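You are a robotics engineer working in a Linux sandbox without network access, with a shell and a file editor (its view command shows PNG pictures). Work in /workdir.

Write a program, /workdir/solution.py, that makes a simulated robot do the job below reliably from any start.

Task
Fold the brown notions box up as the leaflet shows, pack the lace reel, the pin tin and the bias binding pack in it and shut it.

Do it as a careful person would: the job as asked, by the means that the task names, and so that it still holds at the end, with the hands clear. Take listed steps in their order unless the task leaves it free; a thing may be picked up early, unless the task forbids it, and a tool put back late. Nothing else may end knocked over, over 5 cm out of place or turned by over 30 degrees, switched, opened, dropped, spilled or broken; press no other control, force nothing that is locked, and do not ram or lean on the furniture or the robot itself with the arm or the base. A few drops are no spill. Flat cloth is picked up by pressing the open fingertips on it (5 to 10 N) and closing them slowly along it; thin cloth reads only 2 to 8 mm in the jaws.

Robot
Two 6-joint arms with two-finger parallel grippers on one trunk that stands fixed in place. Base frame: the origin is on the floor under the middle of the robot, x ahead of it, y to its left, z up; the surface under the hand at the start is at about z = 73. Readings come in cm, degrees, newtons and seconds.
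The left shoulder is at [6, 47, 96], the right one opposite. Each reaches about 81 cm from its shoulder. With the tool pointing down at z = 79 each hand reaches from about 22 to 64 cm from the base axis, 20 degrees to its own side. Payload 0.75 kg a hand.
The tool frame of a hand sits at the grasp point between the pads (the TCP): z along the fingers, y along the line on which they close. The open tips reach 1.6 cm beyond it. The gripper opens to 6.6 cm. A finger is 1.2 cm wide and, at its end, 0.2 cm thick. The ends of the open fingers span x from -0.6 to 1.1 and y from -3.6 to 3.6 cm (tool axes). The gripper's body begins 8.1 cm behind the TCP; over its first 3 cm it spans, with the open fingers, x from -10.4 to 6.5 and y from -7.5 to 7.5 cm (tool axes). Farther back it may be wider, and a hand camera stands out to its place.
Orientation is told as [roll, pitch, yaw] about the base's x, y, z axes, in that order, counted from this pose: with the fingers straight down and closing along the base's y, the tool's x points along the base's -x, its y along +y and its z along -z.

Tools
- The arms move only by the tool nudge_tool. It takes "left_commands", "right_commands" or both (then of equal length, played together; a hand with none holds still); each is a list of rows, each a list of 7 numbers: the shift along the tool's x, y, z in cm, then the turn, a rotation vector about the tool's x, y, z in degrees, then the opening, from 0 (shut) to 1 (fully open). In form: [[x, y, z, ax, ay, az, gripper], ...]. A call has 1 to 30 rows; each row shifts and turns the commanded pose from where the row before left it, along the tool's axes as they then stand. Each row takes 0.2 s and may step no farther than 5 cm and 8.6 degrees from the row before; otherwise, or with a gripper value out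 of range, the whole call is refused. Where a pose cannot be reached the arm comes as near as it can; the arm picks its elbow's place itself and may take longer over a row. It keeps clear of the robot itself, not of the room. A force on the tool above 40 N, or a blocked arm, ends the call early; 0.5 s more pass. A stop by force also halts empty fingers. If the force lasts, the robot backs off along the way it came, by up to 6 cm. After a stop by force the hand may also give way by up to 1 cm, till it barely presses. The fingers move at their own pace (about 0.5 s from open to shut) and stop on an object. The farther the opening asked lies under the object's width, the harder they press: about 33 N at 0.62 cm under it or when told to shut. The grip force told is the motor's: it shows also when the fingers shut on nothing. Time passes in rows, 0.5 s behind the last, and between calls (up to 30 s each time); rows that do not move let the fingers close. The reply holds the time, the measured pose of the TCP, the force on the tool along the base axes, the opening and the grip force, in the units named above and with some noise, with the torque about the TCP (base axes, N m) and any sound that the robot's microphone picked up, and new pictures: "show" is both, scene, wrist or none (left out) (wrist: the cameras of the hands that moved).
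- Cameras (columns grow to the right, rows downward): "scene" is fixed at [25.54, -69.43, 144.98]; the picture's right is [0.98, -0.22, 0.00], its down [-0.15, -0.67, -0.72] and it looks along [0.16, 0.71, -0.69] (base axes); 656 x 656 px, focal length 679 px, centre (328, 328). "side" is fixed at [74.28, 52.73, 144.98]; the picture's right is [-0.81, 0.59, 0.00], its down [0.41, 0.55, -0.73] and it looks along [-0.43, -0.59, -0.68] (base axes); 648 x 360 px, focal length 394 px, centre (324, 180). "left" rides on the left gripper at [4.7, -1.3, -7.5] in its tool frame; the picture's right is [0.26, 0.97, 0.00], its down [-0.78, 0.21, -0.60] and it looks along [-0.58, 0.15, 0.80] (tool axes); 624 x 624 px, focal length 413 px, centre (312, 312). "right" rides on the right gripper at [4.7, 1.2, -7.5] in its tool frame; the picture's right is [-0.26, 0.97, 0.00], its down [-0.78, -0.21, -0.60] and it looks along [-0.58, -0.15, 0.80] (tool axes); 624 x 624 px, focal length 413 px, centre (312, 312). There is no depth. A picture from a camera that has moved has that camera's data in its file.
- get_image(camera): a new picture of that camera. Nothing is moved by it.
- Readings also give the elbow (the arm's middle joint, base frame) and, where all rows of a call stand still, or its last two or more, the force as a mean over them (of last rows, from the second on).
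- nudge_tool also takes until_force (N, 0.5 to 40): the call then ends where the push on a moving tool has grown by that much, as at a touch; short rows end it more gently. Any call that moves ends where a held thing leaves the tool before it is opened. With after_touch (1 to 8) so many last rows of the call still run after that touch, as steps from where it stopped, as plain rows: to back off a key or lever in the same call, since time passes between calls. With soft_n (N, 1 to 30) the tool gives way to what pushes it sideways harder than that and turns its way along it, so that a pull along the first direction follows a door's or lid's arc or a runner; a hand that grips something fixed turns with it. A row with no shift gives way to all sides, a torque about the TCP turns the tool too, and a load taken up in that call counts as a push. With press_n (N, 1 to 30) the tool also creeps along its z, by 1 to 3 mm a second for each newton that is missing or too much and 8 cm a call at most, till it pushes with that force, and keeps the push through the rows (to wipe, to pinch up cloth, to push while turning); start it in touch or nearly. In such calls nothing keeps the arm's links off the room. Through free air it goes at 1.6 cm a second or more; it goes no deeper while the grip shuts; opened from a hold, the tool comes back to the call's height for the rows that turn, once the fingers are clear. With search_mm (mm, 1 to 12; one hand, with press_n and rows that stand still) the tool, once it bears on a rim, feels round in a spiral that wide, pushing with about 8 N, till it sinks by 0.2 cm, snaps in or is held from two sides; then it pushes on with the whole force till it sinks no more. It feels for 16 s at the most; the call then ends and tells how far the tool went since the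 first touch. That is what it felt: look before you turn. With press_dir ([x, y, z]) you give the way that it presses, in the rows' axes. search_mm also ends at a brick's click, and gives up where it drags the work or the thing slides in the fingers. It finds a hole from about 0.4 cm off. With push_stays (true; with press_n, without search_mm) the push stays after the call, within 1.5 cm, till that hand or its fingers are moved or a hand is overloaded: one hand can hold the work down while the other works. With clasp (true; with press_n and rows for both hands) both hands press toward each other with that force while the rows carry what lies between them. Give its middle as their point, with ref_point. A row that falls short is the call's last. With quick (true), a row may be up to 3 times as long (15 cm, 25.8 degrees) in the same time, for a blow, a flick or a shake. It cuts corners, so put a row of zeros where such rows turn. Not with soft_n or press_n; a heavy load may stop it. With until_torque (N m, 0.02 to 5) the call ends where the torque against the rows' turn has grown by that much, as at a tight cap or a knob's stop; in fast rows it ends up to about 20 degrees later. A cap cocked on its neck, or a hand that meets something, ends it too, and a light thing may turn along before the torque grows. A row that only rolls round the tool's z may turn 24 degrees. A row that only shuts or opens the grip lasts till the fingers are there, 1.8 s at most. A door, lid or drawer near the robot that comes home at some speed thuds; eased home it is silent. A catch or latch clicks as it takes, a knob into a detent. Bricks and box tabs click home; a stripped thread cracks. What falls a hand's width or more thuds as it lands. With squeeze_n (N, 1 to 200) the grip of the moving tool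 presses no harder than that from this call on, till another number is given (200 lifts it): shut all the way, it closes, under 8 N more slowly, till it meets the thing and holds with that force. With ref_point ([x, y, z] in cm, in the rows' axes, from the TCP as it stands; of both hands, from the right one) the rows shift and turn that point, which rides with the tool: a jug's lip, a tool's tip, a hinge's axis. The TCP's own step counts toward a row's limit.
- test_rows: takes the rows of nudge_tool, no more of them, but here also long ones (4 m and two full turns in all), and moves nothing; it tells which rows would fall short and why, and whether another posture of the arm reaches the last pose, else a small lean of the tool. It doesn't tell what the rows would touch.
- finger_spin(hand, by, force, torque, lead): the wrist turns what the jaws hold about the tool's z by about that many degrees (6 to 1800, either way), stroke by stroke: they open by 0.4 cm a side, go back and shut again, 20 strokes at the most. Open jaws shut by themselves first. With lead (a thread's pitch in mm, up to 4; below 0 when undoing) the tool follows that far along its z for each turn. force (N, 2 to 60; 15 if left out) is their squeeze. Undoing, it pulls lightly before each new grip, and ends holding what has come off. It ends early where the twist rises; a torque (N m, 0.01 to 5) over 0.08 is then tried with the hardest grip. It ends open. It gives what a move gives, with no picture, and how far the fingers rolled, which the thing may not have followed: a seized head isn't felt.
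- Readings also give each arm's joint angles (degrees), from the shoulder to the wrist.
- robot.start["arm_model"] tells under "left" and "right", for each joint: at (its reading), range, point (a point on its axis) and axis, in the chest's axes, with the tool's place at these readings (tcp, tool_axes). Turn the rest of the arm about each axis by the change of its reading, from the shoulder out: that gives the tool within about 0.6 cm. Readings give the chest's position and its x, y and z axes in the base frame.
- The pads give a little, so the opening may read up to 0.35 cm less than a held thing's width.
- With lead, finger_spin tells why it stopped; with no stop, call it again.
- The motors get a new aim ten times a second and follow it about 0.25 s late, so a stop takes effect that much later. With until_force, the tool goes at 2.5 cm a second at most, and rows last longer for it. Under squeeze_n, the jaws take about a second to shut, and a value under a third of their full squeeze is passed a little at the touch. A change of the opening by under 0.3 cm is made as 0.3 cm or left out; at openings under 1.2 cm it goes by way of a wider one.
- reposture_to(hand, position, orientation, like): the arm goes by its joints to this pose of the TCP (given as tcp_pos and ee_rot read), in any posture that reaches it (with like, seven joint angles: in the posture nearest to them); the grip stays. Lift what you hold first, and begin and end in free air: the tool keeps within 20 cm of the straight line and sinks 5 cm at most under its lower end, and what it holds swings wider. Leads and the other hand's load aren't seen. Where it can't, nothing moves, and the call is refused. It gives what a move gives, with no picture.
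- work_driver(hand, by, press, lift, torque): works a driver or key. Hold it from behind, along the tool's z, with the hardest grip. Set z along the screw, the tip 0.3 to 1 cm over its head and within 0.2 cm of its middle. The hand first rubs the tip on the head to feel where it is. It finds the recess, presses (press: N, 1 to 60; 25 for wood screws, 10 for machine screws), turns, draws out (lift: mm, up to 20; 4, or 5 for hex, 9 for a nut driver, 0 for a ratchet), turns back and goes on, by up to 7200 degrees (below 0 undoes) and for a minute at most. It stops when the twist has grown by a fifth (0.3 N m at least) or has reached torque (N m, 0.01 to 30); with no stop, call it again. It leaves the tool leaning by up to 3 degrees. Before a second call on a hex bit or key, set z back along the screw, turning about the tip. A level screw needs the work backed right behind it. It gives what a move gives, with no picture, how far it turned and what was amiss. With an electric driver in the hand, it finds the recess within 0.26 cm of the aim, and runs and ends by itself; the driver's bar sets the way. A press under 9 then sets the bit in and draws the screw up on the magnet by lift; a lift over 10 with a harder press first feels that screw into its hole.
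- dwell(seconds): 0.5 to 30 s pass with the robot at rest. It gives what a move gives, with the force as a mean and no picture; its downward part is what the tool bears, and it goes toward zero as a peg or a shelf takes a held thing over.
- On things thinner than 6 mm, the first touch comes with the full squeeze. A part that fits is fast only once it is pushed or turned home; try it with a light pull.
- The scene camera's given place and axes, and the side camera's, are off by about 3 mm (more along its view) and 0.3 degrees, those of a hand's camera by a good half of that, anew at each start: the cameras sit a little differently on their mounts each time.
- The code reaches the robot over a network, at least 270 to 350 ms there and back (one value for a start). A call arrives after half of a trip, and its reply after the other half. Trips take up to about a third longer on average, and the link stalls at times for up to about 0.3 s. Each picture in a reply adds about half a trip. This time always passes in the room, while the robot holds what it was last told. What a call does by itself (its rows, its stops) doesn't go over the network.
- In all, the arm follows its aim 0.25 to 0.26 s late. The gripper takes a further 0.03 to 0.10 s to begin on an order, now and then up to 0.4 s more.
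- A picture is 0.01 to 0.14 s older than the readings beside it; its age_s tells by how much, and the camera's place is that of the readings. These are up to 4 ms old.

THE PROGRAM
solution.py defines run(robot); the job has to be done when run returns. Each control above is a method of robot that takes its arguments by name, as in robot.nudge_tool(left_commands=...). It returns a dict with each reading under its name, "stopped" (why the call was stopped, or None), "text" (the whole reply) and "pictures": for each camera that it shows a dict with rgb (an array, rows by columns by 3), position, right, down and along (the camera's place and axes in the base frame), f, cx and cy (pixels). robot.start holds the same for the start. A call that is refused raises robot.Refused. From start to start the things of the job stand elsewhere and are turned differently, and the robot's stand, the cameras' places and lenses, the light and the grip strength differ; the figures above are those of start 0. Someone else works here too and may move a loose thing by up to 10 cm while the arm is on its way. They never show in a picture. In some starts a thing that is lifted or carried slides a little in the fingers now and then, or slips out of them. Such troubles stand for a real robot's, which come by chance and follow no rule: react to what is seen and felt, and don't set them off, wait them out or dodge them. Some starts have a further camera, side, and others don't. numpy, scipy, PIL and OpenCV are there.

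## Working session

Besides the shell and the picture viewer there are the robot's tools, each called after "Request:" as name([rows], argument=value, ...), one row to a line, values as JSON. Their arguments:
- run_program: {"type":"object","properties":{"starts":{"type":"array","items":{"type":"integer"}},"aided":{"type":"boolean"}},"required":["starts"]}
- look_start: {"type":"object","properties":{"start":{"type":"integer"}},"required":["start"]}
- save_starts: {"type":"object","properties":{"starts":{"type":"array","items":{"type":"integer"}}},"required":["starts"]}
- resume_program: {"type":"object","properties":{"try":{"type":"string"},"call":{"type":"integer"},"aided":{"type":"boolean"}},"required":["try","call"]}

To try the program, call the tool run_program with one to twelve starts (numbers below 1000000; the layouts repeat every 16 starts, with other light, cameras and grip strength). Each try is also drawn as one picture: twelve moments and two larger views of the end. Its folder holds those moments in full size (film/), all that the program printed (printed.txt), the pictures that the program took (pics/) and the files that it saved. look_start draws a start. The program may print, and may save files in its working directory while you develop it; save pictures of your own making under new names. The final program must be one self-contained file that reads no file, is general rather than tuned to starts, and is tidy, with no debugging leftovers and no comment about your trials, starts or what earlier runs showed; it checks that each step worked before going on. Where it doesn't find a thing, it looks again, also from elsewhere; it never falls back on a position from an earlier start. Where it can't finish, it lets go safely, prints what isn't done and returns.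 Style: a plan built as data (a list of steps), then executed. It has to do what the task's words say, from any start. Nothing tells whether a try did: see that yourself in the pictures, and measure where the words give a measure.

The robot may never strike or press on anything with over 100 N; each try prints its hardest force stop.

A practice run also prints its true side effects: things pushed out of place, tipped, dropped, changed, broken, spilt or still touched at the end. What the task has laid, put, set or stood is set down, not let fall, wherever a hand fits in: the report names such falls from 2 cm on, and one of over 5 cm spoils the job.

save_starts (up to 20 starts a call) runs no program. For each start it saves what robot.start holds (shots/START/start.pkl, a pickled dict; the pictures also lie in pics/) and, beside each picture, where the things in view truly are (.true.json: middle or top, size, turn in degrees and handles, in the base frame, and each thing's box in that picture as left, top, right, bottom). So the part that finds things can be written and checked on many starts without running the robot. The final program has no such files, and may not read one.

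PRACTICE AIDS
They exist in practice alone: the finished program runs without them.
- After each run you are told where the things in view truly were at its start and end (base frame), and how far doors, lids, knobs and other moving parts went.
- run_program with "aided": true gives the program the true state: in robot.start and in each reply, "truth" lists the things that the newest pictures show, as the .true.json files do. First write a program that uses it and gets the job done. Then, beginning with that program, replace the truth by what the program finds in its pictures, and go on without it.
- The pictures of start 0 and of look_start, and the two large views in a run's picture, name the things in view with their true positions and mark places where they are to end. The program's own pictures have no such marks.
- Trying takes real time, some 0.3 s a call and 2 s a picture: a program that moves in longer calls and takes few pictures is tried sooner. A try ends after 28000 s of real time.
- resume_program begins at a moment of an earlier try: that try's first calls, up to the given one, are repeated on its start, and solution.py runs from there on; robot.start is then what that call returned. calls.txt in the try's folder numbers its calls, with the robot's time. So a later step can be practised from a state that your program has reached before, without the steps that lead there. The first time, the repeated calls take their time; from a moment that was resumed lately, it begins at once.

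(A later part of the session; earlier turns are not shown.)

```bash
cd /workdir; cat src/35_calib.py src/37_goods.py src/50_job.py src/60_goods.py
```

```text
# ---------------------------------------------------------------------------------- calibration

def finger_edges(view, shift):
    """Where the outlines of the two fingertips should be in a hand camera's view, and their normals."""
    half, rows = view.width / 2, []
    for side in (-1, 1):
        rows += [((x, side * (half - 0.03), TIP), (1, 0, 0), side) for x in np.linspace(-0.1, 0.55, 5)]
        rows += [((0.82 + 0.22 * depth, side * (half + 0.2 + 0.37 * depth), TIP - depth),
                  (0.22, side * 0.37, -1), side) for depth in np.linspace(0.2, 1.6, 5)]
    points, tangents, sides = map(np.array, zip(*rows))
    pixel = view.project(points, view.mount(shift))
    step = view.project(points + 0.01 * tangents, view.mount(shift)) - pixel
    return pixel, step[:, ::-1] * [1, -1] * (sides / np.linalg.norm(step, axis=1))[:, None]


def fit_camera_shift(views):
    """How far a hand camera sits from its given place, judged by the fingertips in its views."""
    def misfit(shift):
        pixel, normal = finger_edges(views[0], shift)
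        return sum(view.dark.distance(view.cells(pixel), normal).clip(0, 6).sum() for view in views)

    shift = min(grid(*[span(0.6, 0.1)] * 3), key=misfit)
    for gate in (5, 4, 3):
        pixel, normal = finger_edges(views[0], shift)
        slope = np.array([((finger_edges(views[0], shift + step)[0] - pixel) * normal).sum(1) / 0.01
                          for step in 0.01 * np.eye(3)]).T
        pairs = [view.dark.nearest(pixel, normal, gate) for view in views]
        error = np.concatenate([((pixel - target) * normal).sum(1)[paired] for target, paired in pairs])
        slope = np.concatenate([slope[paired] for _, paired in pairs])
        shift = shift - np.linalg.solve(slope.T @ slope + 25 * np.eye(3), slope.T @ error + 25 * shift)
    return shift


def guess_errors(box, views):
    """A first guess at an arm's joint zeros: the best of many that are drawn at random."""
    guesses = np.random.default_rng(0).normal(size=(1200, 9)) * ERROR_SPREAD * (np.arange(9) < 6)
    score = np.zeros(len(guesses))
    for view in views:
        edges = box_edges(box, view, view.camera())
        points, normal = edge_points(box, edges.index[::4], edges.side[::4]), edges.normal[::4]
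        pixel = np.array([view.project(points, view.camera(guess)) for guess in guesses])
        score += agreement(view, pixel, np.broadcast_to(normal, pixel.shape), 1.0, 10.0)[0]
    return guesses[np.argmax(score)]


def fit_calibration(box, arms, views):
    """Fit both arms' joint zeros and camera mounts, and the place of the flat blank, to the views."""
    first = [np.zeros(3)]
    for arm in arms:
        own = [view for view in views if view.arm is arm]
        arm.camera_shift = fit_camera_shift(own)
        first.append(guess_errors(box, own[:4]))

    def state(values):
        errors = dict(zip(arms, values[3:].reshape(2, 9)))
        return box.moved(box.place + values[:3]), [view.camera(errors[view.arm]) for view in views]

    values = register(views, state, np.r_[1.0, 1.0, 1.0, ERROR_SPREAD, ERROR_SPREAD],
                      (40, 30, 22, 16, 12, 8, 6, 4, 3, 3, 2.5, 2.5), np.concatenate(first))
    for arm, errors in zip(arms, values[3:].reshape(2, 9)):
        arm.errors = errors
    return state(values)[0]


# ---------------------------------------------------------------------------------- seeing the goods

Good = namedtuple("Good", "colour length width height slot")
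GOODS = {"lace reel": Good("pale", 5.2, 5.2, 1.8, (-3.4, -2.2)),
         "pin tin": Good("red", 5.0, 5.0, 1.8, (3.4, -2.2)),
         "bias binding pack": Good("purple", 6.8, 4.0, 1.7, (0.0, 3.3))}


def is_round(good):
    return good.length == good.width


def radius(good):
    return good.width / 2 if is_round(good) else np.hypot(good.length, good.width) / 2


def rims(good, places):
    """Points round the foot of a thing for each of many places (x, y, yaw), and their outward normals."""
    if is_round(good):
        normals = np.array([heading(angle) for angle in range(0, 360, 18)])
        points = normals * good.width / 2
    else:
        normals = np.repeat([X, Y, -X, -Y], 5, 0)
        along = np.tile(np.linspace(-0.8, 0.8, 5), 4)[:, None]
        points = (normals + along * np.cross(UP, normals)) * [good.length / 2, good.width / 2, 0]
    turns = Rotation.from_euler("z", places[:, 2:], degrees=True).as_matrix()
    return (np.einsum("pij,nj->pni", turns, points) + (places * [1, 1, 0] + TABLE * UP)[:, None],
            np.einsum("pij,nj->pni", turns, normals))


def colour_scores(good, view, places):
    """How far each place has the thing's colour, and how well it stands out from bare table round it."""
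    points, normals = rims(good, places)
    far = ((view.camera().position - points) * normals).sum(-1, keepdims=True) < 0
    outline = points + far * good.height * UP
    middle = outline.mean(1, keepdims=True)
    body = np.concatenate([outline - 0.5 * normals, (outline[:, ::2] + middle) / 2], 1)
    ring, shown = view.sample("table", outline + 0.8 * normals)
    share = {colour: view.sample(colour, body)[0].mean(1) for colour in ("table", "red", "purple", "pale")}
    foreign = sum(share[colour] for colour in ("red", "purple") if colour != good.colour)
    own = np.minimum(share[good.colour] / (0.7 if good.colour == "pale" else 0.25), 1)
    return np.maximum(0, own - 3 * foreign), ring.sum(1) / np.maximum(shown.sum(1), 15) - share["table"]


def edge_scores(good, view, places, blur):
    """How well the rim of the thing's top lies on edges of the view, for each place."""
    points, normals = rims(good, places)
    points, camera = points + good.height * UP, view.camera()
    pixel = view.project(points, camera)
    step = view.project(points + 0.05 * np.cross(UP, normals), camera) - pixel
    cells = view.cells(pixel)
    distance, shown = view.things.distance(cells, step[..., ::-1] * [-1, 1]), view.shows(cells)
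    blur = blur * view.focal / np.linalg.norm(points.mean((0, 1)) - camera.position) + 0.7
    return (np.exp(-0.5 * (distance / blur) ** 2) * shown).sum(1) / np.maximum(shown.sum(1), 14)


def fit_good(good, view, place, reach=1.2):
    """Refine the place of a thing by its edges. Gives the place and how well it fits."""
    for share in (1, 0.3, 0.1):
        shifts = span(reach * share, reach * share / 5.01)
        places = place + grid(shifts, shifts, [0] if is_round(good) else span(24 * share, 5.99 * share))
        scores = edge_scores(good, view, places, max(0.05, 0.15 * reach * share))
        place = places[np.argmax(scores)]
    return place, scores.max()


def turned_about(good, spots):
    """All the ways in which a thing can lie on these spots."""
    return (spots[:, None] * [1, 1, 0] + grid([0], [0], [0] if is_round(good) else np.arange(0, 180, 12))).reshape(-1, 3)


def spot_packed(good, view, box):
    """Search a view for a thing that lies on the floor of the box. Gives its place, or None."""
    good = good._replace(height=good.height + 2 * SKIN)
    places = turned_about(good, np.array([box.point("floor", u, v) for u, v in grid(span(6.5, 0.4), span(4.9, 0.4))]))
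    scores = colour_scores(good, view, places)[0] * edge_scores(good, view, places, 0.25)
    place, fit = fit_good(good, view, places[np.argmax(scores)], 0.5)
    return place if fit * colour_scores(good, view, place[None])[0][0] > 0.55 else None


def spot_good(good, view):
    """Search a view for a thing that lies on the table. Gives its place, or None."""
    spots = grid(np.arange(22, 80, 0.8), np.arange(-62, 62, 0.8), [0])
    seen = view.sample(good.colour, spots + (TABLE + good.height) * UP)[0]
    seen = cv2.dilate(np.uint8(seen).reshape(len(np.unique(spots[:, 0])), -1), np.ones((7, 7), np.uint8))
    spots = spots[seen.ravel() > 0]
    if not len(spots):
        return None
    disc = good._replace(length=good.length * 0.8, width=good.length * 0.8) if not is_round(good) else good
    spots = spots[np.argsort(-np.prod(colour_scores(disc, view, spots), 0))[:40]]
    places = turned_about(good, spots)
    scores = np.prod(colour_scores(good, view, places), 0)
    place, fit = fit_good(good, view, places[np.argmax(scores)])
    return place if scores.max() > 0.65 and fit > 0.45 else None


def bare_table(views, points):
    """Which points of the table top most views show to be bare."""
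    bare, shown = np.sum([view.sample("table", points) for view in views], 0)
    return (bare > 0) & (bare >= 0.4 * shown)


# ---------------------------------------------------------------------------------- looking

SIGHT = unit([-0.4, 0, 0.92])  # the clearest line of sight of a hand camera, in tool axes
EYE = np.array([4.7, 0, -7.5])
HIGH = 95.0  # a height that clears the raised lid

# roll of the tool, lean along the arm, lean across it, distance of the camera
CALIBRATION_VIEWS = [(0, 0, 0, 30), (75, 10, 0, 24), (40, -10, -15, 24), (0, 15, -28, 27),
                     (0, 25, 0, 29), (0, 12, 28, 27), (-75, 10, 0, 24), (-125, 20, 0, 27)]
SURVEY_SPOTS = [(46, 32), (60, 30), (36, 42), (54, 46), (36, 22), (62, 14)]


class Job:
    """What is known of the box and the goods, and which hand has which part."""

    def __init__(self, robot):
        self.link = Link(robot)
        self.arms = self.link.arms
        self.box = None
        self.calibrated = False
        self.troubled = False  # whether the last attempt at a step was broken off
        self.traction = 1.0  # how much of the fingers' motion the blank followed when it was last slid
        self.goods = {}  # where each thing lies on the table
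        self.packed = {}  # where each thing lies in the box
        self.placed = set()  # the things that were set down in the box, not dropped into it
        self.grasp = None  # the thing that is being carried
        self.table = None  # the points of the table top with nothing on them but the box and the goods
        self.holding = {}  # the arms that hold the box, and how
        self.creased = set()  # the panels that have been bent as far as they need

    @property
    def clicks(self):
        return self.link.sounds.count("click")

    @property
    def way(self):
        """1 if the lid lies toward the robot's left, else -1."""
        return 1 if self.box.backward[1] > 0 else -1

    @property
    def front(self):
        """The arm on the side of the front wall."""
        return self.arms[self.way > 0]

    @property
    def back(self):
        return self.arms[self.way < 0]

    def named(self, name):
        """The name of a panel that is given as near or far, seen from the robot."""
        near, far = ("left", "right")[::self.way]
        return name.replace("near", near).replace("far", far)

    def other(self, arm):
        return self.arms[arm.side > 0]

    def station(self, spot):
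        """The place of a box for a spot (x, y, yaw) that is given as for a lid toward the robot's left."""
        return np.array([spot[0], self.way * spot[1], 90 + self.way * (spot[2] - 90)])

    def on_table(self, points):
        return cKDTree(self.table).query(np.asarray(points)[:, :2])[0] < 0.75

    @property
    def front_station(self):
        """Where the blank is best worked on, as far as the table leaves room beyond its front end."""
        for y in (-14, -13, -12, -11):
            box = Box(self.station((38.3, y, 0)))
            if self.on_table([box.point("floor", u, v) for u, v in grid(span(4, 1), range(-20, -14))]).mean() > 0.97:
                break
        return box.place


def bearing(arm, point):
    return atan(point[1] - arm.shoulder[1], point[0] - arm.shoulder[0])


def leaning(direction, lean):
    """Tool axes with the fingers leaning in a direction and the jaws level."""
    return tool_axes(heading(direction) * sin(lean) - UP * cos(lean), heading(direction + 90))


def arm_axes(arm, point, lean=0.0, sideways=0.0, roll=0.0):
    """Tool axes that lean away from the shoulder, and sideways, on the way to a point."""
    direction = bearing(arm, point)
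    return turn(heading(direction) * sideways * arm.side) @ leaning(direction, lean) @ turn(UP * roll * arm.side)


def looking_at(arm, point, axes, distance):
    """The aim from which the open hand's camera sees a point, or as near to it as the arm reaches."""
    aim = Aim(point - axes @ (EYE + distance * SIGHT), axes, OPEN, np.zeros(6))
    inward = unit((arm.shoulder - point) * [1, 1, 0])
    while arm.stretch(aim) > 57:
        aim = aim.shifted(inward)
    return aim


def least_lean(arm, plan, leans=range(0, 50, 5), stretch=56.5):
    """The first lean for which the arm reaches all the aims of a plan."""
    for lean in leans:
        if arm.reaches(plan(lean), stretch):
            return lean
    raise Trouble(f"the work is out of the {arm.name} hand's reach")


def rest(job, *arms):
    """Take the given hands, unless they hold the box, up and out of the way."""
    for arm in arms:
        aim = Aim(np.array([30, 33 * arm.side, 99.0]), FINGERS_DOWN, OPEN, np.zeros(6))
        if arm not in job.holding and arm.rows_needed(aim, 0.5, 2) > 1:
            arm.travel(aim, HIGH)


def each_of(names, *angles):
    return [dict(zip(names, values)) for values in angles]


def fits(box, views):
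    gain, counted = box_agreement(box, views)
    return counted > 25 and gain > 0.55 * counted


def see(job, views, *names, swing=35, guesses=({},)):
    """Bring the place of the box, and the angles of the named creases, up to date. Guesses are sets of
    angles, for when the creases may have ended in quite different ways."""
    def follow(guess):
        box = search_place(guess, views, guess.place + grid(span(1.6, 0.4), span(1.6, 0.4), span(6, 1.5)), 0.3)
        for name in names * min(2, len(names)):
            least = max(-18 * ("ear" in name), guess[name] - swing)
            box = search_angle(box, views, name, least, min(guess[name] + swing, 112))
        return fit_box(box, views, loose=names)

    def best(boxes):
        return max(map(follow, boxes), key=lambda box: box_agreement(box, views) @ [1, -0.4])

    guesses = [job.box.bent(angles) for angles in guesses]
    job.box = best(guesses)
    if not fits(job.box, views):
        wide, places = views + job.link.fixed_views(), guesses[0].place + grid(span(13, 1), span(13, 1), span(45, 5))
        job.box = best(search_place(guess, wide, places, 0.9) for guess in guesses)
    return fits(job.box, views)


def look(job, arm, point, *names, axes=None, distance=21.0, height=82.0, **options):
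    """Look at a point of the box, and from farther off if what is seen there does not fit. Gives the view."""
    for farther, roll in ((0, 0), (8, 25), (12, -25)):
        tool = arm_axes(arm, point) if axes is None else axes
        arm.travel(looking_at(arm, point, tool @ turn(UP * roll), distance + farther), height)
        view = arm.picture()
        if see(job, [view], *names, **options):
            return view
    raise Trouble("the box is not seen as expected")


def calibrate(job):
    """Find the blank, look at it from several sides with each hand, and learn the arms' errors."""
    rest(job, *job.arms)
    fixed = job.link.fixed_views()
    box, views = find_blank(fixed), []
    for arm in job.arms:
        spot = min((box.point("floor", 0, v) for v in (-6, 17)), key=lambda p: np.linalg.norm(p - arm.shoulder))
        spot[0] = min(spot[0], 44)
        for roll, lean, sideways, distance in CALIBRATION_VIEWS:
            aim = looking_at(arm, spot, arm_axes(arm, spot, lean, sideways, roll), distance)
            if arm.reaches([aim]):
                arm.travel(aim)
                views.append(arm.picture())
        rest(job, arm)
    job.box = fit_calibration(box, job.arms, views)
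    job.calibrated = sum(fits(job.box, [view]) for view in views) >= len(views) - 1


def survey(job):
    """Look over the table until all goods that are not packed have been found, and note where it is bare."""
    views, job.goods = [], {}
    rest(job, *job.arms)
    for number, (x, y) in enumerate(SURVEY_SPOTS):
        for arm in job.arms:
            if arm not in job.holding:
                spot = np.array([x, y * arm.side, TABLE])
                arm.travel(looking_at(arm, spot, arm_axes(arm, spot), 34), HIGH)
                views.append(arm.picture())
        fresh = views[-len(job.arms):] + (job.link.fixed_views() if number == 1 else [])
        for name, view in itertools.product(GOODS, fresh):
            if name not in job.goods and name not in job.packed:
                place = spot_good(GOODS[name], view)
                if place is not None:
                    job.goods[name] = place
        views += fresh[len(job.arms):]
        if number and len(job.goods) + len(job.packed) == len(GOODS):
            break
    if job.table is None or not job.holding:
        points = grid(np.arange(20, 76.0), np.arange(-60, 61.0), [TABLE])
        free = bare_table(views, points) | (outside(job.box.footprint(), points) < 1.5) & (points[:, 0] > 29)
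        for name, place in job.goods.items():
            free |= np.linalg.norm(points[:, :2] - place[:2], axis=1) < radius(GOODS[name]) + 2
        job.table = points[free, :2]
    rest(job, *job.arms)


# ---------------------------------------------------------------------------------- handling the goods

LID_STATION, NEAR_WING_STATION, LAST_STATION = (38.0, -6.5, 0), (39.0, -9.0, -14), (38.0, 0.0, 0)
GRIP_DEPTH = 1.2

Grasp = namedtuple("Grasp", "name arm foot direction skew lean width")


def gripping(grasp):
    """The aim that has the jaws across a thing that stands on the foot point; the tool leans in a direction."""
    name, _, foot, direction, _, lean, width = grasp
    point = foot + (GOODS[name].height - GRIP_DEPTH + 0.6 * sin(lean)) * UP + 0.5 * sin(lean) * heading(direction)
    return fingertip(point, leaning(direction, lean)).opened(width)


def room_for_hand(aim, points):
    """How far the nearest of some points is from the fingers and the gripper's body."""
    x, y, z = ((points - aim.position) @ aim.axes).T
    depth = TIP - z
    taper = np.clip(depth, 0, 6.5)
    fingers = np.max([np.abs(x) - 0.6 - 0.33 * taper, np.abs(y) - aim.width / 2 - 0.2 - 0.43 * taper, -depth], 0)
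    body = np.max([np.abs(x + 2.5) - 9.2, np.abs(y) - 7.7, 9 - depth], 0)
    return np.minimum(fingers, body).min(initial=9)


def in_slot(grasp, box):
    """The same grasp with the thing at its place in the box."""
    good = GOODS[grasp.name]
    direction = wrap(2 * box.place[2]) / 2 - 90 * grasp.arm.side * is_round(good) + grasp.skew
    return grasp._replace(foot=box.point("floor", *good.slot, SKIN), direction=direction)


def feasible(grasp):
    return grasp.arm.reaches([gripping(grasp), gripping(grasp).raised(6)], 58)


def choose_grasp(job, name, packing=True):
    """The most upright grasp within reach that keeps the hand clear of the box and the other goods, or None."""
    good, places, last = GOODS[name], job.goods | job.packed, job.box.moved(job.station(LAST_STATION))
    place, inside, options = places[name], name in job.packed, []
    foot = np.array([*place[:2], TABLE + 2 * SKIN * inside])
    card = edge_points(job.box, np.arange(len(EDGE_PANEL)), np.zeros(len(EDGE_PANEL)))
    obstacles = np.vstack([card[card[:, 2] > TABLE + 1]] + [
        rims(GOODS[key], other[None])[0][0] + GOODS[key].height * UP for key, other in places.items() if key != name])
    for arm in job.arms:
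        radial = bearing(arm, foot)
        ways = ([(radial + swing, 0) for swing in range(-90, 91, 10)] if is_round(good)
                else itertools.product((place[2], place[2] + 180), (0,) if packing else (0, -10, 10, -20, 20)))
        for (direction, skew), lean in itertools.product(ways, range(0, 20 if packing else 50, 5)):
            grasp = Grasp(name, arm, foot, direction + skew, skew, lean, good.width + 0.9 if inside else OPEN)
            aim = gripping(grasp)
            room = room_for_hand(aim, obstacles)
            if room > -0.4 and feasible(grasp) and (not packing or feasible(in_slot(grasp, last))):
                options.append((abs(lean - 10) + 3 * abs(skew) + abs(wrap(direction - radial)) / 30
                                + 20 * max(0, 1.2 - room) + arm.stretch(aim) / 10, grasp))
    return min(options, key=lambda option: option[0])[1] if options else None


def pick_up(job, name, packing):
    """Look at a thing on the table from close by, until it is where it was last seen, and take it."""
    good = GOODS[name]
    for _ in range(4):
        if name not in job.goods:
            survey(job)
        grasp = (choose_grasp(job, name, packing) or choose_grasp(job, name, False)) if name in job.goods else None
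        expected = job.goods.pop(name, None)
        if grasp is None:
            raise Trouble(f"the {name} is not found within reach")
        arm = grasp.arm
        rest(job, job.other(arm))
        arm.travel(looking_at(arm, grasp.foot + good.height * UP, gripping(grasp).axes, 18), HIGH if packing else 82)
        place = spot_good(good, arm.picture())
        if place is not None:
            turned = 0 if is_round(good) else wrap(2 * (place[2] - expected[2])) / 2
            if np.linalg.norm((place - expected)[:2]) < 2 and abs(turned) < 17:
                return take(job, grasp._replace(foot=np.array([*place[:2], TABLE]), direction=grasp.direction + turned))
            job.goods[name] = place
    raise Trouble(f"the {name} does not stay where it was seen")


def take(job, grasp):
    arm, aim = grasp.arm, gripping(grasp)
    arm.go(aim.raised(4), aim, step=2)
    job.grasp = grasp
    arm.go(*[aim.opened(0)] * 7, squeeze_n=10)
    arm.go(aim.opened(0).raised(2))
    if abs(arm.width - GOODS[grasp.name].width) > 0.6 + abs(grasp.skew) / 40:
        raise Trouble(f"the {grasp.name} is not properly in the hand")


def set_down(job, goal, height):
    """Carry the thing over, lower it to where the goal grasp has it, and let go."""
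    name, arm, foot = goal[:3]
    aim = gripping(goal).opened(0)
    arm.travel(aim.raised(min(6.5, height - foot[2])), height)
    if arm.width > 1:
        arm.go(aim.raised(1.5), step=2)
    if arm.width < 1:
        raise Trouble(f"the {name} has slipped from the hand")
    arm.go(aim.raised(0.5), aim)
    free, job.grasp = aim.opened(min(OPEN, arm.width + 0.8)), None
    arm.go(*[free] * 3, free.raised(1.5), free.raised(6.5), step=2)


def put_back(job):
    """Set a thing that is still in the hand down where it was taken from."""
    for _ in range(3):
        if job.grasp and job.grasp.arm.width > 1:
            arm, foot = job.grasp.arm, job.grasp.foot
            near = np.linalg.norm((arm.pose().position - foot)[:2]) < 3
            with suppress(Trouble):
                rest(job, job.other(arm))
                set_down(job, job.grasp, TABLE + 2 if near else HIGH)
    job.grasp = None


def clearance(job, points):
    """How far points of the table are from all ground that the box will cover."""
    first, last = job.box.moved(job.front_station), job.box.moved(job.station(LAST_STATION))
    sliding = [*job.box.footprint(), *first.footprint(), first.point("floor", 0, -19)[:2]]
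    packing = [last.point("floor", u, v) for u in (-12.5, 12.5) for v in (-12, 28)]
    return np.minimum(outside(sliding, points), outside(packing, points))


def in_the_way(job, name):
    """Whether a thing lies where the box has to go, or too far off to be packed from there."""
    return (name not in job.goods or clearance(job, [job.goods[name][:2]])[0] < radius(GOODS[name]) + 1.5
            or choose_grasp(job, name) is None)


def parked(job, grasp):
    """The same grasp with the thing on the nearest bare spot that is clear of the box's way and easy to reach."""
    size, table, arm = radius(GOODS[grasp.name]), job.table, grasp.arm
    reach = np.linalg.norm(table - arm.shoulder[:2], axis=1)
    disc = (np.linalg.norm(grid(span(9, 1), span(9, 1)), axis=1) <= size + 1.5).sum()
    bare = cKDTree(table).query_ball_point(table, size + 1.5, return_length=True) / disc
    room = np.min([np.linalg.norm(table - other[:2], axis=1) - radius(GOODS[key]) - size
                   for key, other in job.goods.items()] + [np.full(len(table), 9.0)], 0)
    cost = (np.linalg.norm(table - grasp.foot[:2], axis=1) + 300 * (1 - bare) + 20 * np.maximum(0, 3 - room)
            + 20 * np.maximum(0, size + 2.5 - clearance(job, table)) + 20 * np.maximum(0, reach - 57))
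    for spot in table[np.argsort(cost)]:
        goal = grasp._replace(foot=np.array([*spot, TABLE]), direction=bearing(arm, spot) + grasp.skew)
        if feasible(goal):
            return goal
    raise Trouble(f"there is no room for the {grasp.name}")


def park(job):
    goal = parked(job, job.grasp)
    name, arm, spot = goal[:3]
    set_down(job, goal, HIGH if job.box["back wall"] > 10 else 79)
    arm.travel(looking_at(arm, spot, arm.aim().axes, 20))
    place = spot_good(GOODS[name], arm.picture())
    if place is not None:
        job.goods[name] = place


def move_aside(job, name):
    if name not in job.goods:
        return survey(job)
    pick_up(job, name, False)
    park(job)
```

```bash
cd /workdir; cat src/70_front.py src/90_plan.py
```

```text
# ---------------------------------------------------------------------------------- holding the blank

HOLD = 16.0


def pressing(arm, point, force=(0, 0, 0), direction=None):
    """Both open fingertips on a point of the card, with the hand leaning away from the other one."""
    def plan(lean):
        axes = leaning(bearing(arm, point) if direction is None else direction, lean)
        return [fingertip(point, axes, corner=low_corner(axes), force=force).opened(OPEN)]

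    return plan(least_lean(arm, plan, sorted(range(0, 50, 3), key=lambda lean: abs(lean - 25))))[0]


def hold_lid(job):
    """Press the far end of the flat lid on the table, so that the blank stays where it is."""
    arm, point = job.back, job.box.point("flap", 0, 26.5, SKIN)
    if job.holding.get(arm) != "flap" or arm.reading("ft_force")[2] < HOLD - 4:
        arm.drifted |= job.holding.get(arm) == "flap"
        arm.travel(pressing(arm, point).raised(1), 78)
        arm.go(pressing(arm, point), step=1)
        arm.bear_down(partial(pressing, arm, point), HOLD)
        job.holding[arm] = "flap"


def slide_blank(job):
    """Slide the blank to its station under the fingertips of both hands. The one that goes farther presses harder."""
    if job.back not in job.holding:
        look(job, job.back, job.box.point("lid", 0, 20), distance=24)
    start, wanted = job.box, job.front_station - job.box.place
    wanted[2] = wrap(wanted[2])
    size = np.linalg.norm(wanted * [1, 1, 0.2])
    change, shares, tracks = wanted * min(1 / job.traction, 1 + 2.5 / size), np.linspace(0, 1, 5), {}
    for arm, v in ((job.back, 20), (job.front, -5 if start["left side"] + start["right side"] < 10 else 1)):
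        u = min(span(6, 1), key=lambda u: abs(u) + 3 * max(0, 34 - start.point("floor", u, v)[0]))
        tracks[arm] = [start.moved(start.place + share * change).point("floor", u, v, SKIN) for share in shares]
    ways, longest = {}, max(np.linalg.norm(points[-1] - points[0]) for points in tracks.values())
    for arm, points in tracks.items():
        directions, shift = bearing(arm, points[2]) + (shares - 0.5) * change[2], points[-1] - points[0]
        first, last = (partial(pressing, arm, points[end], direction=directions[end]) for end in (0, -1))
        job.holding.pop(arm, None)
        arm.travel(first().raised(1.0), 81)
        arm.go(first(), step=1)
        force = arm.bear_down(first, 5 + 9 * np.linalg.norm(shift) / longest)
        sliding = force * (UP - 0.55 * shift / max(0.5, np.linalg.norm(shift)))
        ways[arm] = [*map(partial(pressing, arm), points, [sliding] * 5, directions), *[last(sliding)] * 3,
                     last(max(force, 10) * UP)]
    job.link.move(ways, step=1.2)
    job.holding[job.back] = "lid"
    job.box = start.moved(start.place + wanted)
    look(job, job.front, job.box.point("floor", 0, -5), distance=25)
    meant = tracks[job.front][-1] - tracks[job.front][0]
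    made = job.box.point("floor", u, v) - start.point("floor", u, v)
    job.traction = np.clip(made @ meant / (meant @ meant + 0.01), 0.4, 1)


def stands_at(job, place, slack=1.0):
    error = job.box.place - place
    return abs(error[0]) < 0.6 * slack and abs(error[1]) < 1.2 * slack and abs(wrap(error[2])) < 4 * slack


def hold_blank(job, slack=2.5):
    """Hold the blank, after bringing it back to its station if it has strayed."""
    for _ in range(3):
        if not stands_at(job, job.front_station, 1 if job.troubled else slack):
            slide_blank(job)
    hold_lid(job)


# ---------------------------------------------------------------------------------- creases on the table

INNER, OUTER = -1, 1


class Crease:
    """A hand at work on a crease that lies level. The jaws close across the crease, the tool rolls
    about it, inward, and it leans along it as far as the reach asks for."""

    def __init__(self, box, arm, name, shift=np.zeros(3), rolls=(0, 25, 52)):
        origin, outward = box.hinge(name)
        self.origin, self.outward = origin + shift, unit(outward * [1, 1, 0])
        self.sense = 1 if tool_axes(-UP, self.outward)[:, 0] @ (arm.shoulder - origin) > 0 else -1
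        self.length = PANELS[name].length

        def plan(lean):
            self.lean = lean
            return [self.aim(self.point(2, 0), -4)] + [self.aim(self.polar(90 + roll, 3), roll) for roll in rolls]

        self.lean = least_lean(arm, plan)

    def axes(self, roll):
        return (turn(np.cross(self.outward, UP) * roll) @ tool_axes(-UP, self.sense * self.outward)
                @ turn(-Y * self.lean))

    def point(self, out, up):
        return self.origin + out * self.outward + up * UP

    def polar(self, angle, radius, gap=0.0):
        """The point of a panel at this angle, a gap off its middle plane on the outer side."""
        return self.point(radius * cos(angle) + gap * sin(angle), radius * sin(angle) - gap * cos(angle))

    def aim(self, point, roll, width=0.0, finger=0, force=(0, 0, 0)):
        return fingertip(point, self.axes(roll), width, finger * self.sense, 0.6 * (self.lean > 0), force)

    def planted(self, roll, width, out, up, opening=None, inward=0.0):
        """The inner fingertip over the card's face, with the arm pushing inward."""
        aim = self.aim(self.point(out, SKIN + up), roll, width, INNER, inward * self.outward)
        return aim if opening is None else aim.opened(opening)

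    def tip_heights(self, arm):
        """How high the inner and the outer fingertip truly are."""
        position, axes, width, _ = arm.pose()
        return [(position + axes @ [0.6 * (self.lean > 0), finger * self.sense * width / 2, TIP])[2]
                for finger in (INNER, OUTER)]


def catch_flat_edge(arm, crease):
    """Set one fingertip on the card and the other on the table against the panel's edge, and squeeze."""
    def outer(roll, width, beyond):
        return crease.aim(crease.point(crease.length + beyond, SKIN + 0.1), roll, width, OUTER)

    touching = crease.planted(1, OPEN, crease.length + 0.45 - OPEN, 0.3)
    arm.travel(touching.raised(1.2), 76)
    arm.go(touching, step=0.6)
    arm.steady = True
    arm.press(5, *[touching] * 5)
    card, roll = crease.tip_heights(arm)[0], -4.5
    arm.press(3, *[outer(roll, OPEN, 0.45)] * 6)
    table = crease.tip_heights(arm)[1]
    arm.press(3, *[outer(roll, OPEN - 0.4, -0.2)] * 4)
    for attempt in range(5):
        inner_gap, outer_gap = np.subtract(crease.tip_heights(arm), (card, table))
        if attempt and inner_gap < 0.01 and outer_gap < 0.07:
            break
        roll += np.degrees((inner_gap - max(0, outer_gap - 0.04)) / OPEN) + 0.15 * (inner_gap > 0)
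        arm.press(16, *[outer(roll, OPEN - 0.4, -0.1)] * 5)
    width = OPEN - 0.6
    out, up = crease.length - 0.4 - width, 0.1 - width * sin(roll)
    arm.press(20, *[crease.planted(roll, width, out, up, width - 0.5, 6)] * 4, squeeze_n=12)
    return roll, out, up


def catch_raised_edge(arm, crease, angle):
    """Set one fingertip on the card and the other finger against the panel's raised edge, and squeeze."""
    roll = max(-1, np.degrees((crease.length * sin(angle) - 1.1) / OPEN))
    out, up = crease.length * cos(angle) + 0.45 - OPEN, 0.3
    touching = crease.planted(roll, OPEN, out, up)
    arm.travel(touching.raised(2.2), 77)
    arm.go(touching, step=0.6)
    arm.steady = True
    arm.press(15, *[touching] * 6)
    arm.press(15, *[crease.planted(roll, OPEN - 0.6, out, up, OPEN - 1.2, 6)] * 4, squeeze_n=12)
    return roll, out, up


def pinch_up(job, arm, name, crease, angle):
    """Lift a panel's edge by rolling the hand about a fingertip that holds the card down behind the crease."""
    flat = angle < 3
    roll, out, up = catch_flat_edge(arm, crease) if flat else catch_raised_edge(arm, crease, angle)
    goal, width = min(max(44, angle + 48), 70), arm.width + 0.1
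    behind = width - crease.length * cos(angle)

    def chord(angle):
        along, across = behind + crease.length * cos(angle), crease.length * sin(angle)
        return np.hypot(along, across) - 0.1, atan(across, along)

    offset = roll - chord(angle)[1]
    for half in np.split(np.linspace(angle, goal, 17)[1:], 2):
        arm.press(20, *(crease.planted(offset + slope, width, out, up + 0.2 * sin(offset + slope),
                                       chord(half[-1])[0] - 0.6, 6) for width, slope in map(chord, half)))
    roll, width, arm.steady = offset + chord(goal)[1], arm.width, False
    arm.go(crease.planted(roll, width, out, up + 0.2, width - 0.5), *[crease.planted(roll, width + 0.5, out, up + 0.2)] * 2,
           crease.planted(roll, width + 0.5, out, up + 1.5), crease.planted(roll, OPEN, -1, up + 2.5),
           crease.planted(0, OPEN, -1, 5.5))
    job.box = job.box.bent({name: sprung_back(goal - 4)})


def sprung_back(angle):
    """Roughly where a crease comes to rest that has been bent this far."""
    return 0.585 * (angle - 13)


def let_go(arm, lift=4.0):
    """Open slowly, so that the card springs back without a jerk, and lift."""
    aim = arm.aim().free()
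    arm.go(*(aim.opened(width) for width in (2, 3, 4.5, 6, OPEN)), aim.opened(OPEN).raised(lift))


def take_by_faces(arm, crease, angle, roll):
    """Shut the jaws on a half raised panel, which stands it up along the fingers. Gives the grip's depth."""
    depth = min(2.4, (crease.length * sin(angle) - 0.45) / cos(roll))

    def closing(angle, play=0.0):
        edge, slope = crease.polar(angle, crease.length, SKIN), angle - roll
        width = min(depth * cos(slope) + 0.3, (crease.length * cos(slope) + 0.35) * sin(slope)) / sin(slope)
        tip = edge + crease.origin - crease.polar(90 + roll, depth)
        aim = crease.aim(tip + play * crease.outward, roll, width + 2 * play, OUTER)
        return aim if play else aim.opened(width - 0.3 if width > 1.6 else 0)

    arm.travel(closing(angle, 1.1), 80)
    arm.go(*map(closing, np.linspace(angle, 90 + roll, 9)), *[closing(90 + roll)] * 2, squeeze_n=30)
    return depth


def bend_over(job, arm, name, crease, angle):
    """Take a half raised panel by its faces and bend it well past upright."""
    depth = take_by_faces(arm, crease, angle, 0)
    rolls = [*range(0, 51, 10), *range(40, -1, -10)]
    arm.go(*(crease.aim(crease.polar(90 + roll, crease.length - depth), roll) for roll in rolls), squeeze_n=200)
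    let_go(arm)
    job.box = job.box.bent({name: sprung_back(138)})


def crush(job, arm, name, crease, angle):
    """Push a raised side down inward with the shut fingertips, as far as its ears allow."""
    def pushing(angle, gap, force=0.0):
        return crease.aim(crease.polar(angle, 4.2, SKIN + gap), 0, force=force * (crease.polar(angle, 0, 1) - crease.origin))

    arm.travel(pushing(angle, 1.3), 81)
    arm.go(*(pushing(angle, 0.3, 3) for angle in (90, 105, 120, 135)), step=1)
    arm.press(18, *[pushing(142, 0.1, 4)] * 8, way=-0.8 * UP - 0.6 * crease.outward, push_stays=False)
    arm.go(*(pushing(angle, 1) for angle in (135, 120, 105, 90, 80)), pushing(75, 2), pushing(75, 2).raised(3), step=1)
    job.box = job.box.bent({name: sprung_back(150)})


def raise_side(job, name):
    """Take a side one stage further toward upright."""
    close_to_body = job.box[name] < 24 and job.box.hinge(name)[0][0] < 29.05
    hold_blank(job, 1 if close_to_body else 2.5)
    arm = job.front

    def crease():
        return Crease(job.box, arm, name, -2 * job.box.backward)

    def inspect():
        ears = [ear for ear in PANELS if PANELS[ear].parent == name and job.box[name] > 70]
        look(job, arm, crease().point(1, 1), name, *ears, axes=crease().axes(22 * (job.box[name] > 50)), distance=24)

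    if job.box[name] < 3:
        inspect()
    angle = job.box[name]
    (pinch_up if angle < 24 else bend_over if angle < 55 else crush)(job, arm, name, crease(), angle)
    inspect()


def finger_reach(axes, way, depth):
    """How far the shut fingers stand out from their tip in a direction, down to a depth from the tip."""
    x, y, z = way @ axes
    return max(abs(x) * (0.6 + 0.33 * d) + abs(y) * (0.2 + 0.43 * d) - z * d for d in (0, depth))


def ear_point(box, name, distance, height, gap):
    """A point by an ear, at a distance from its hinge and a height above the floor."""
    return box.outside(name, distance, gap, height * np.sign(PANELS[name].hinge[0] * PANELS[name].outward[1]))


def turn_ear(job, arm, name):
    """Take an ear by its faces and turn it in, far enough for it to spring back to about square."""
    box = job.box.bent({PANELS[name].parent: 87})
    angles = np.linspace(box[name], 152 if "front" in name else 160, 21)

    def holding(lean, sense, angle, width=0.0):
        bent = box.bent({name: angle})
        ahead, point = bent.frame(name)[0] @ PANELS[name].outward, ear_point(bent, name, 4.1, 2.8, -SKIN)
        axes = leaning(atan(ahead[1], ahead[0]), min(lean, 12)) @ turn(UP * sense)
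        return fingertip(point, turn(heading(bearing(arm, point) - 90) * max(0, lean - 12)) @ axes).opened(width)

    holding = partial(holding, *least_lean(
        arm, lambda choice: [holding(*choice, angle) for angle in angles],
        itertools.product((0, 6, 12, 15, 18, 21), (180, 0)), 58.3))
    arm.travel(holding(angles[0], 4.5), 81)
    arm.go(*[holding(angles[0])] * 4, *map(holding, angles), holding(angles[-1]), spin=8.2, squeeze_n=200)
    arm.go(*map(holding, np.linspace(angles[-1], 90, 10)), *[holding(90, 2.5)] * 3, holding(90, 2.5).raised(4), spin=8.2)
    job.box = job.box.bent({name: sprung_back(angles[-1])})


def sweep_ear(job, arm, name):
    """Push a half folded ear right back against its side with the shut fingertips."""
    box = job.box

    def pushing(lean, angle, gap=0.0, force=0.0):
        bent = box.bent({name: angle})
        axes = arm_axes(arm, box.outside(name, 0), lean)
        reach = finger_reach(axes, bent.normal(name), 1.4)
        return fingertip(ear_point(bent, name, 3.6, 3.1, reach + gap), axes, force=-force * bent.normal(name))

    lean = least_lean(arm, lambda lean: [pushing(lean, angle) for angle in (box[name], 90, 170)], stretch=57.5)
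    arm.travel(pushing(lean, box[name], 1.0))
    arm.go(*(pushing(lean, angle, 0, 1.5) for angle in np.linspace(box[name], 176, 10)), pushing(lean, 176, 0, 5),
           *(pushing(lean, angle, 0.3) for angle in np.linspace(176, 90, 6)), pushing(lean, 80, 1.0), step=1.5)
    job.box = box.bent({name: sprung_back(172)})


def fold_ear(job, name):
    hold_blank(job)
    arm = job.front
    turn_ear(job, arm, name)
    look(job, arm, job.box.outside(name, 4), PANELS[name].parent, name, distance=26, swing=100)


# ---------------------------------------------------------------------------------- the plan

# A step is tried until its check holds. One that is not vital only prepares the way for later steps.
Step = namedtuple("Step", "title action done tries vital", defaults=[True])


def for_each(names, title, action, done, *more):
    def bound(function, name):
        return lambda job: function(job, job.named(name))

    return [Step(title.format(name), bound(action, name), bound(done, name), *more) for name in names]


def stands(least):
    return lambda job, name: job.box[name] >= least


PLAN = [
    Step("find the blank", calibrate, lambda job: job.calibrated, 3),
    Step("find the goods", survey, lambda job: len(job.goods) == len(GOODS), 2, False),
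    *for_each(GOODS, "get the {} out of the way", move_aside, lambda job, name: not in_the_way(job, name), 4, False),
    Step("lay the blank ready", slide_blank, lambda job: stands_at(job, job.front_station), 7, False),
    *for_each(("near side", "far side"), "fold the {} up", raise_side, stands(78), 15),
    *for_each(("near front ear", "far front ear", "near back ear", "far back ear"),
              "fold the {} in", fold_ear, stands(72), 3),
    Step("lift the inner wall", lift_inner_wall, lambda job: job.box["inner wall"] >= 22, 7),
    Step("fold the front wall up", raise_front_wall, lambda job: job.box["front wall"] > 30, 3),
    Step("crease the wall top", crease_wall_top, lambda job: job.box["wall top"] > 20, 2, False),
    Step("roll the inner wall over", roll_inner_wall, lambda job: job.box["front wall"] > 78, 5),
    Step("lock the tabs", lock_tabs, lambda job: job.clicks and job.front not in job.holding, 4),
    Step("press the tabs home", seat_tabs, lambda job: "wall top" in job.creased, 2, False),
    *for_each(("far back ear", "near back ear"), "set the {} square", square_ear,
              lambda job, name: name in job.creased and job.box[name] >= 85, 3),
    Step("fold the back wall up", raise_back_wall, lambda job: job.box["back wall"] > 30, 3),
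    *for_each(("far wing", "near wing"), "crease the {}", fold_wing, stands(86), 7),
    Step("crease the flap", fold_flap, lambda job: job.box["flap"] > 38, 3),
    Step("stand the box ready for packing", stand_box, is_ready, 3),
    *for_each(GOODS, "pack the {}", pack, is_packed, 7),
    Step("shut the lid", shut_lid, is_shut, 4),
]


def back_off(job):
    """Free every hand that does not hold the box, and lift it clear."""
    put_back(job)
    for arm in job.arms:
        if arm not in job.holding:
            with suppress(Trouble):
                aim, arm.steady = arm.aim().free(), False
                widths = np.linspace(arm.width, OPEN, 6) if arm.width > 0.1 else [0]
                arm.go(*map(aim.opened, widths), aim.opened(widths[-1]).shifted(-3 * aim.axes[:, 2]), squeeze_n=200)
            with suppress(Trouble):
                arm.rise(HIGH)


def carry_out(job, step):
    for _ in range(step.tries):
        if step.done(job):
            return True
        try:
            step.action(job)
            job.troubled = False
        except Trouble as trouble:
            job.troubled = True
            print(f"{step.title}: {trouble}")
            back_off(job)
    return step.done(job)


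def execute(job, plan):
    for number, step in enumerate(plan):
        if not carry_out(job, step) and step.vital:
            print("Not done: " + "; ".join(step.title for step in plan[number:] if step.vital))
            break
    else:
        print("The box is folded, packed and shut.")
    job.holding.clear()
    back_off(job)
    with suppress(Trouble):
        rest(job, *job.arms)


def run(robot):
    execute(Job(robot), PLAN)
```

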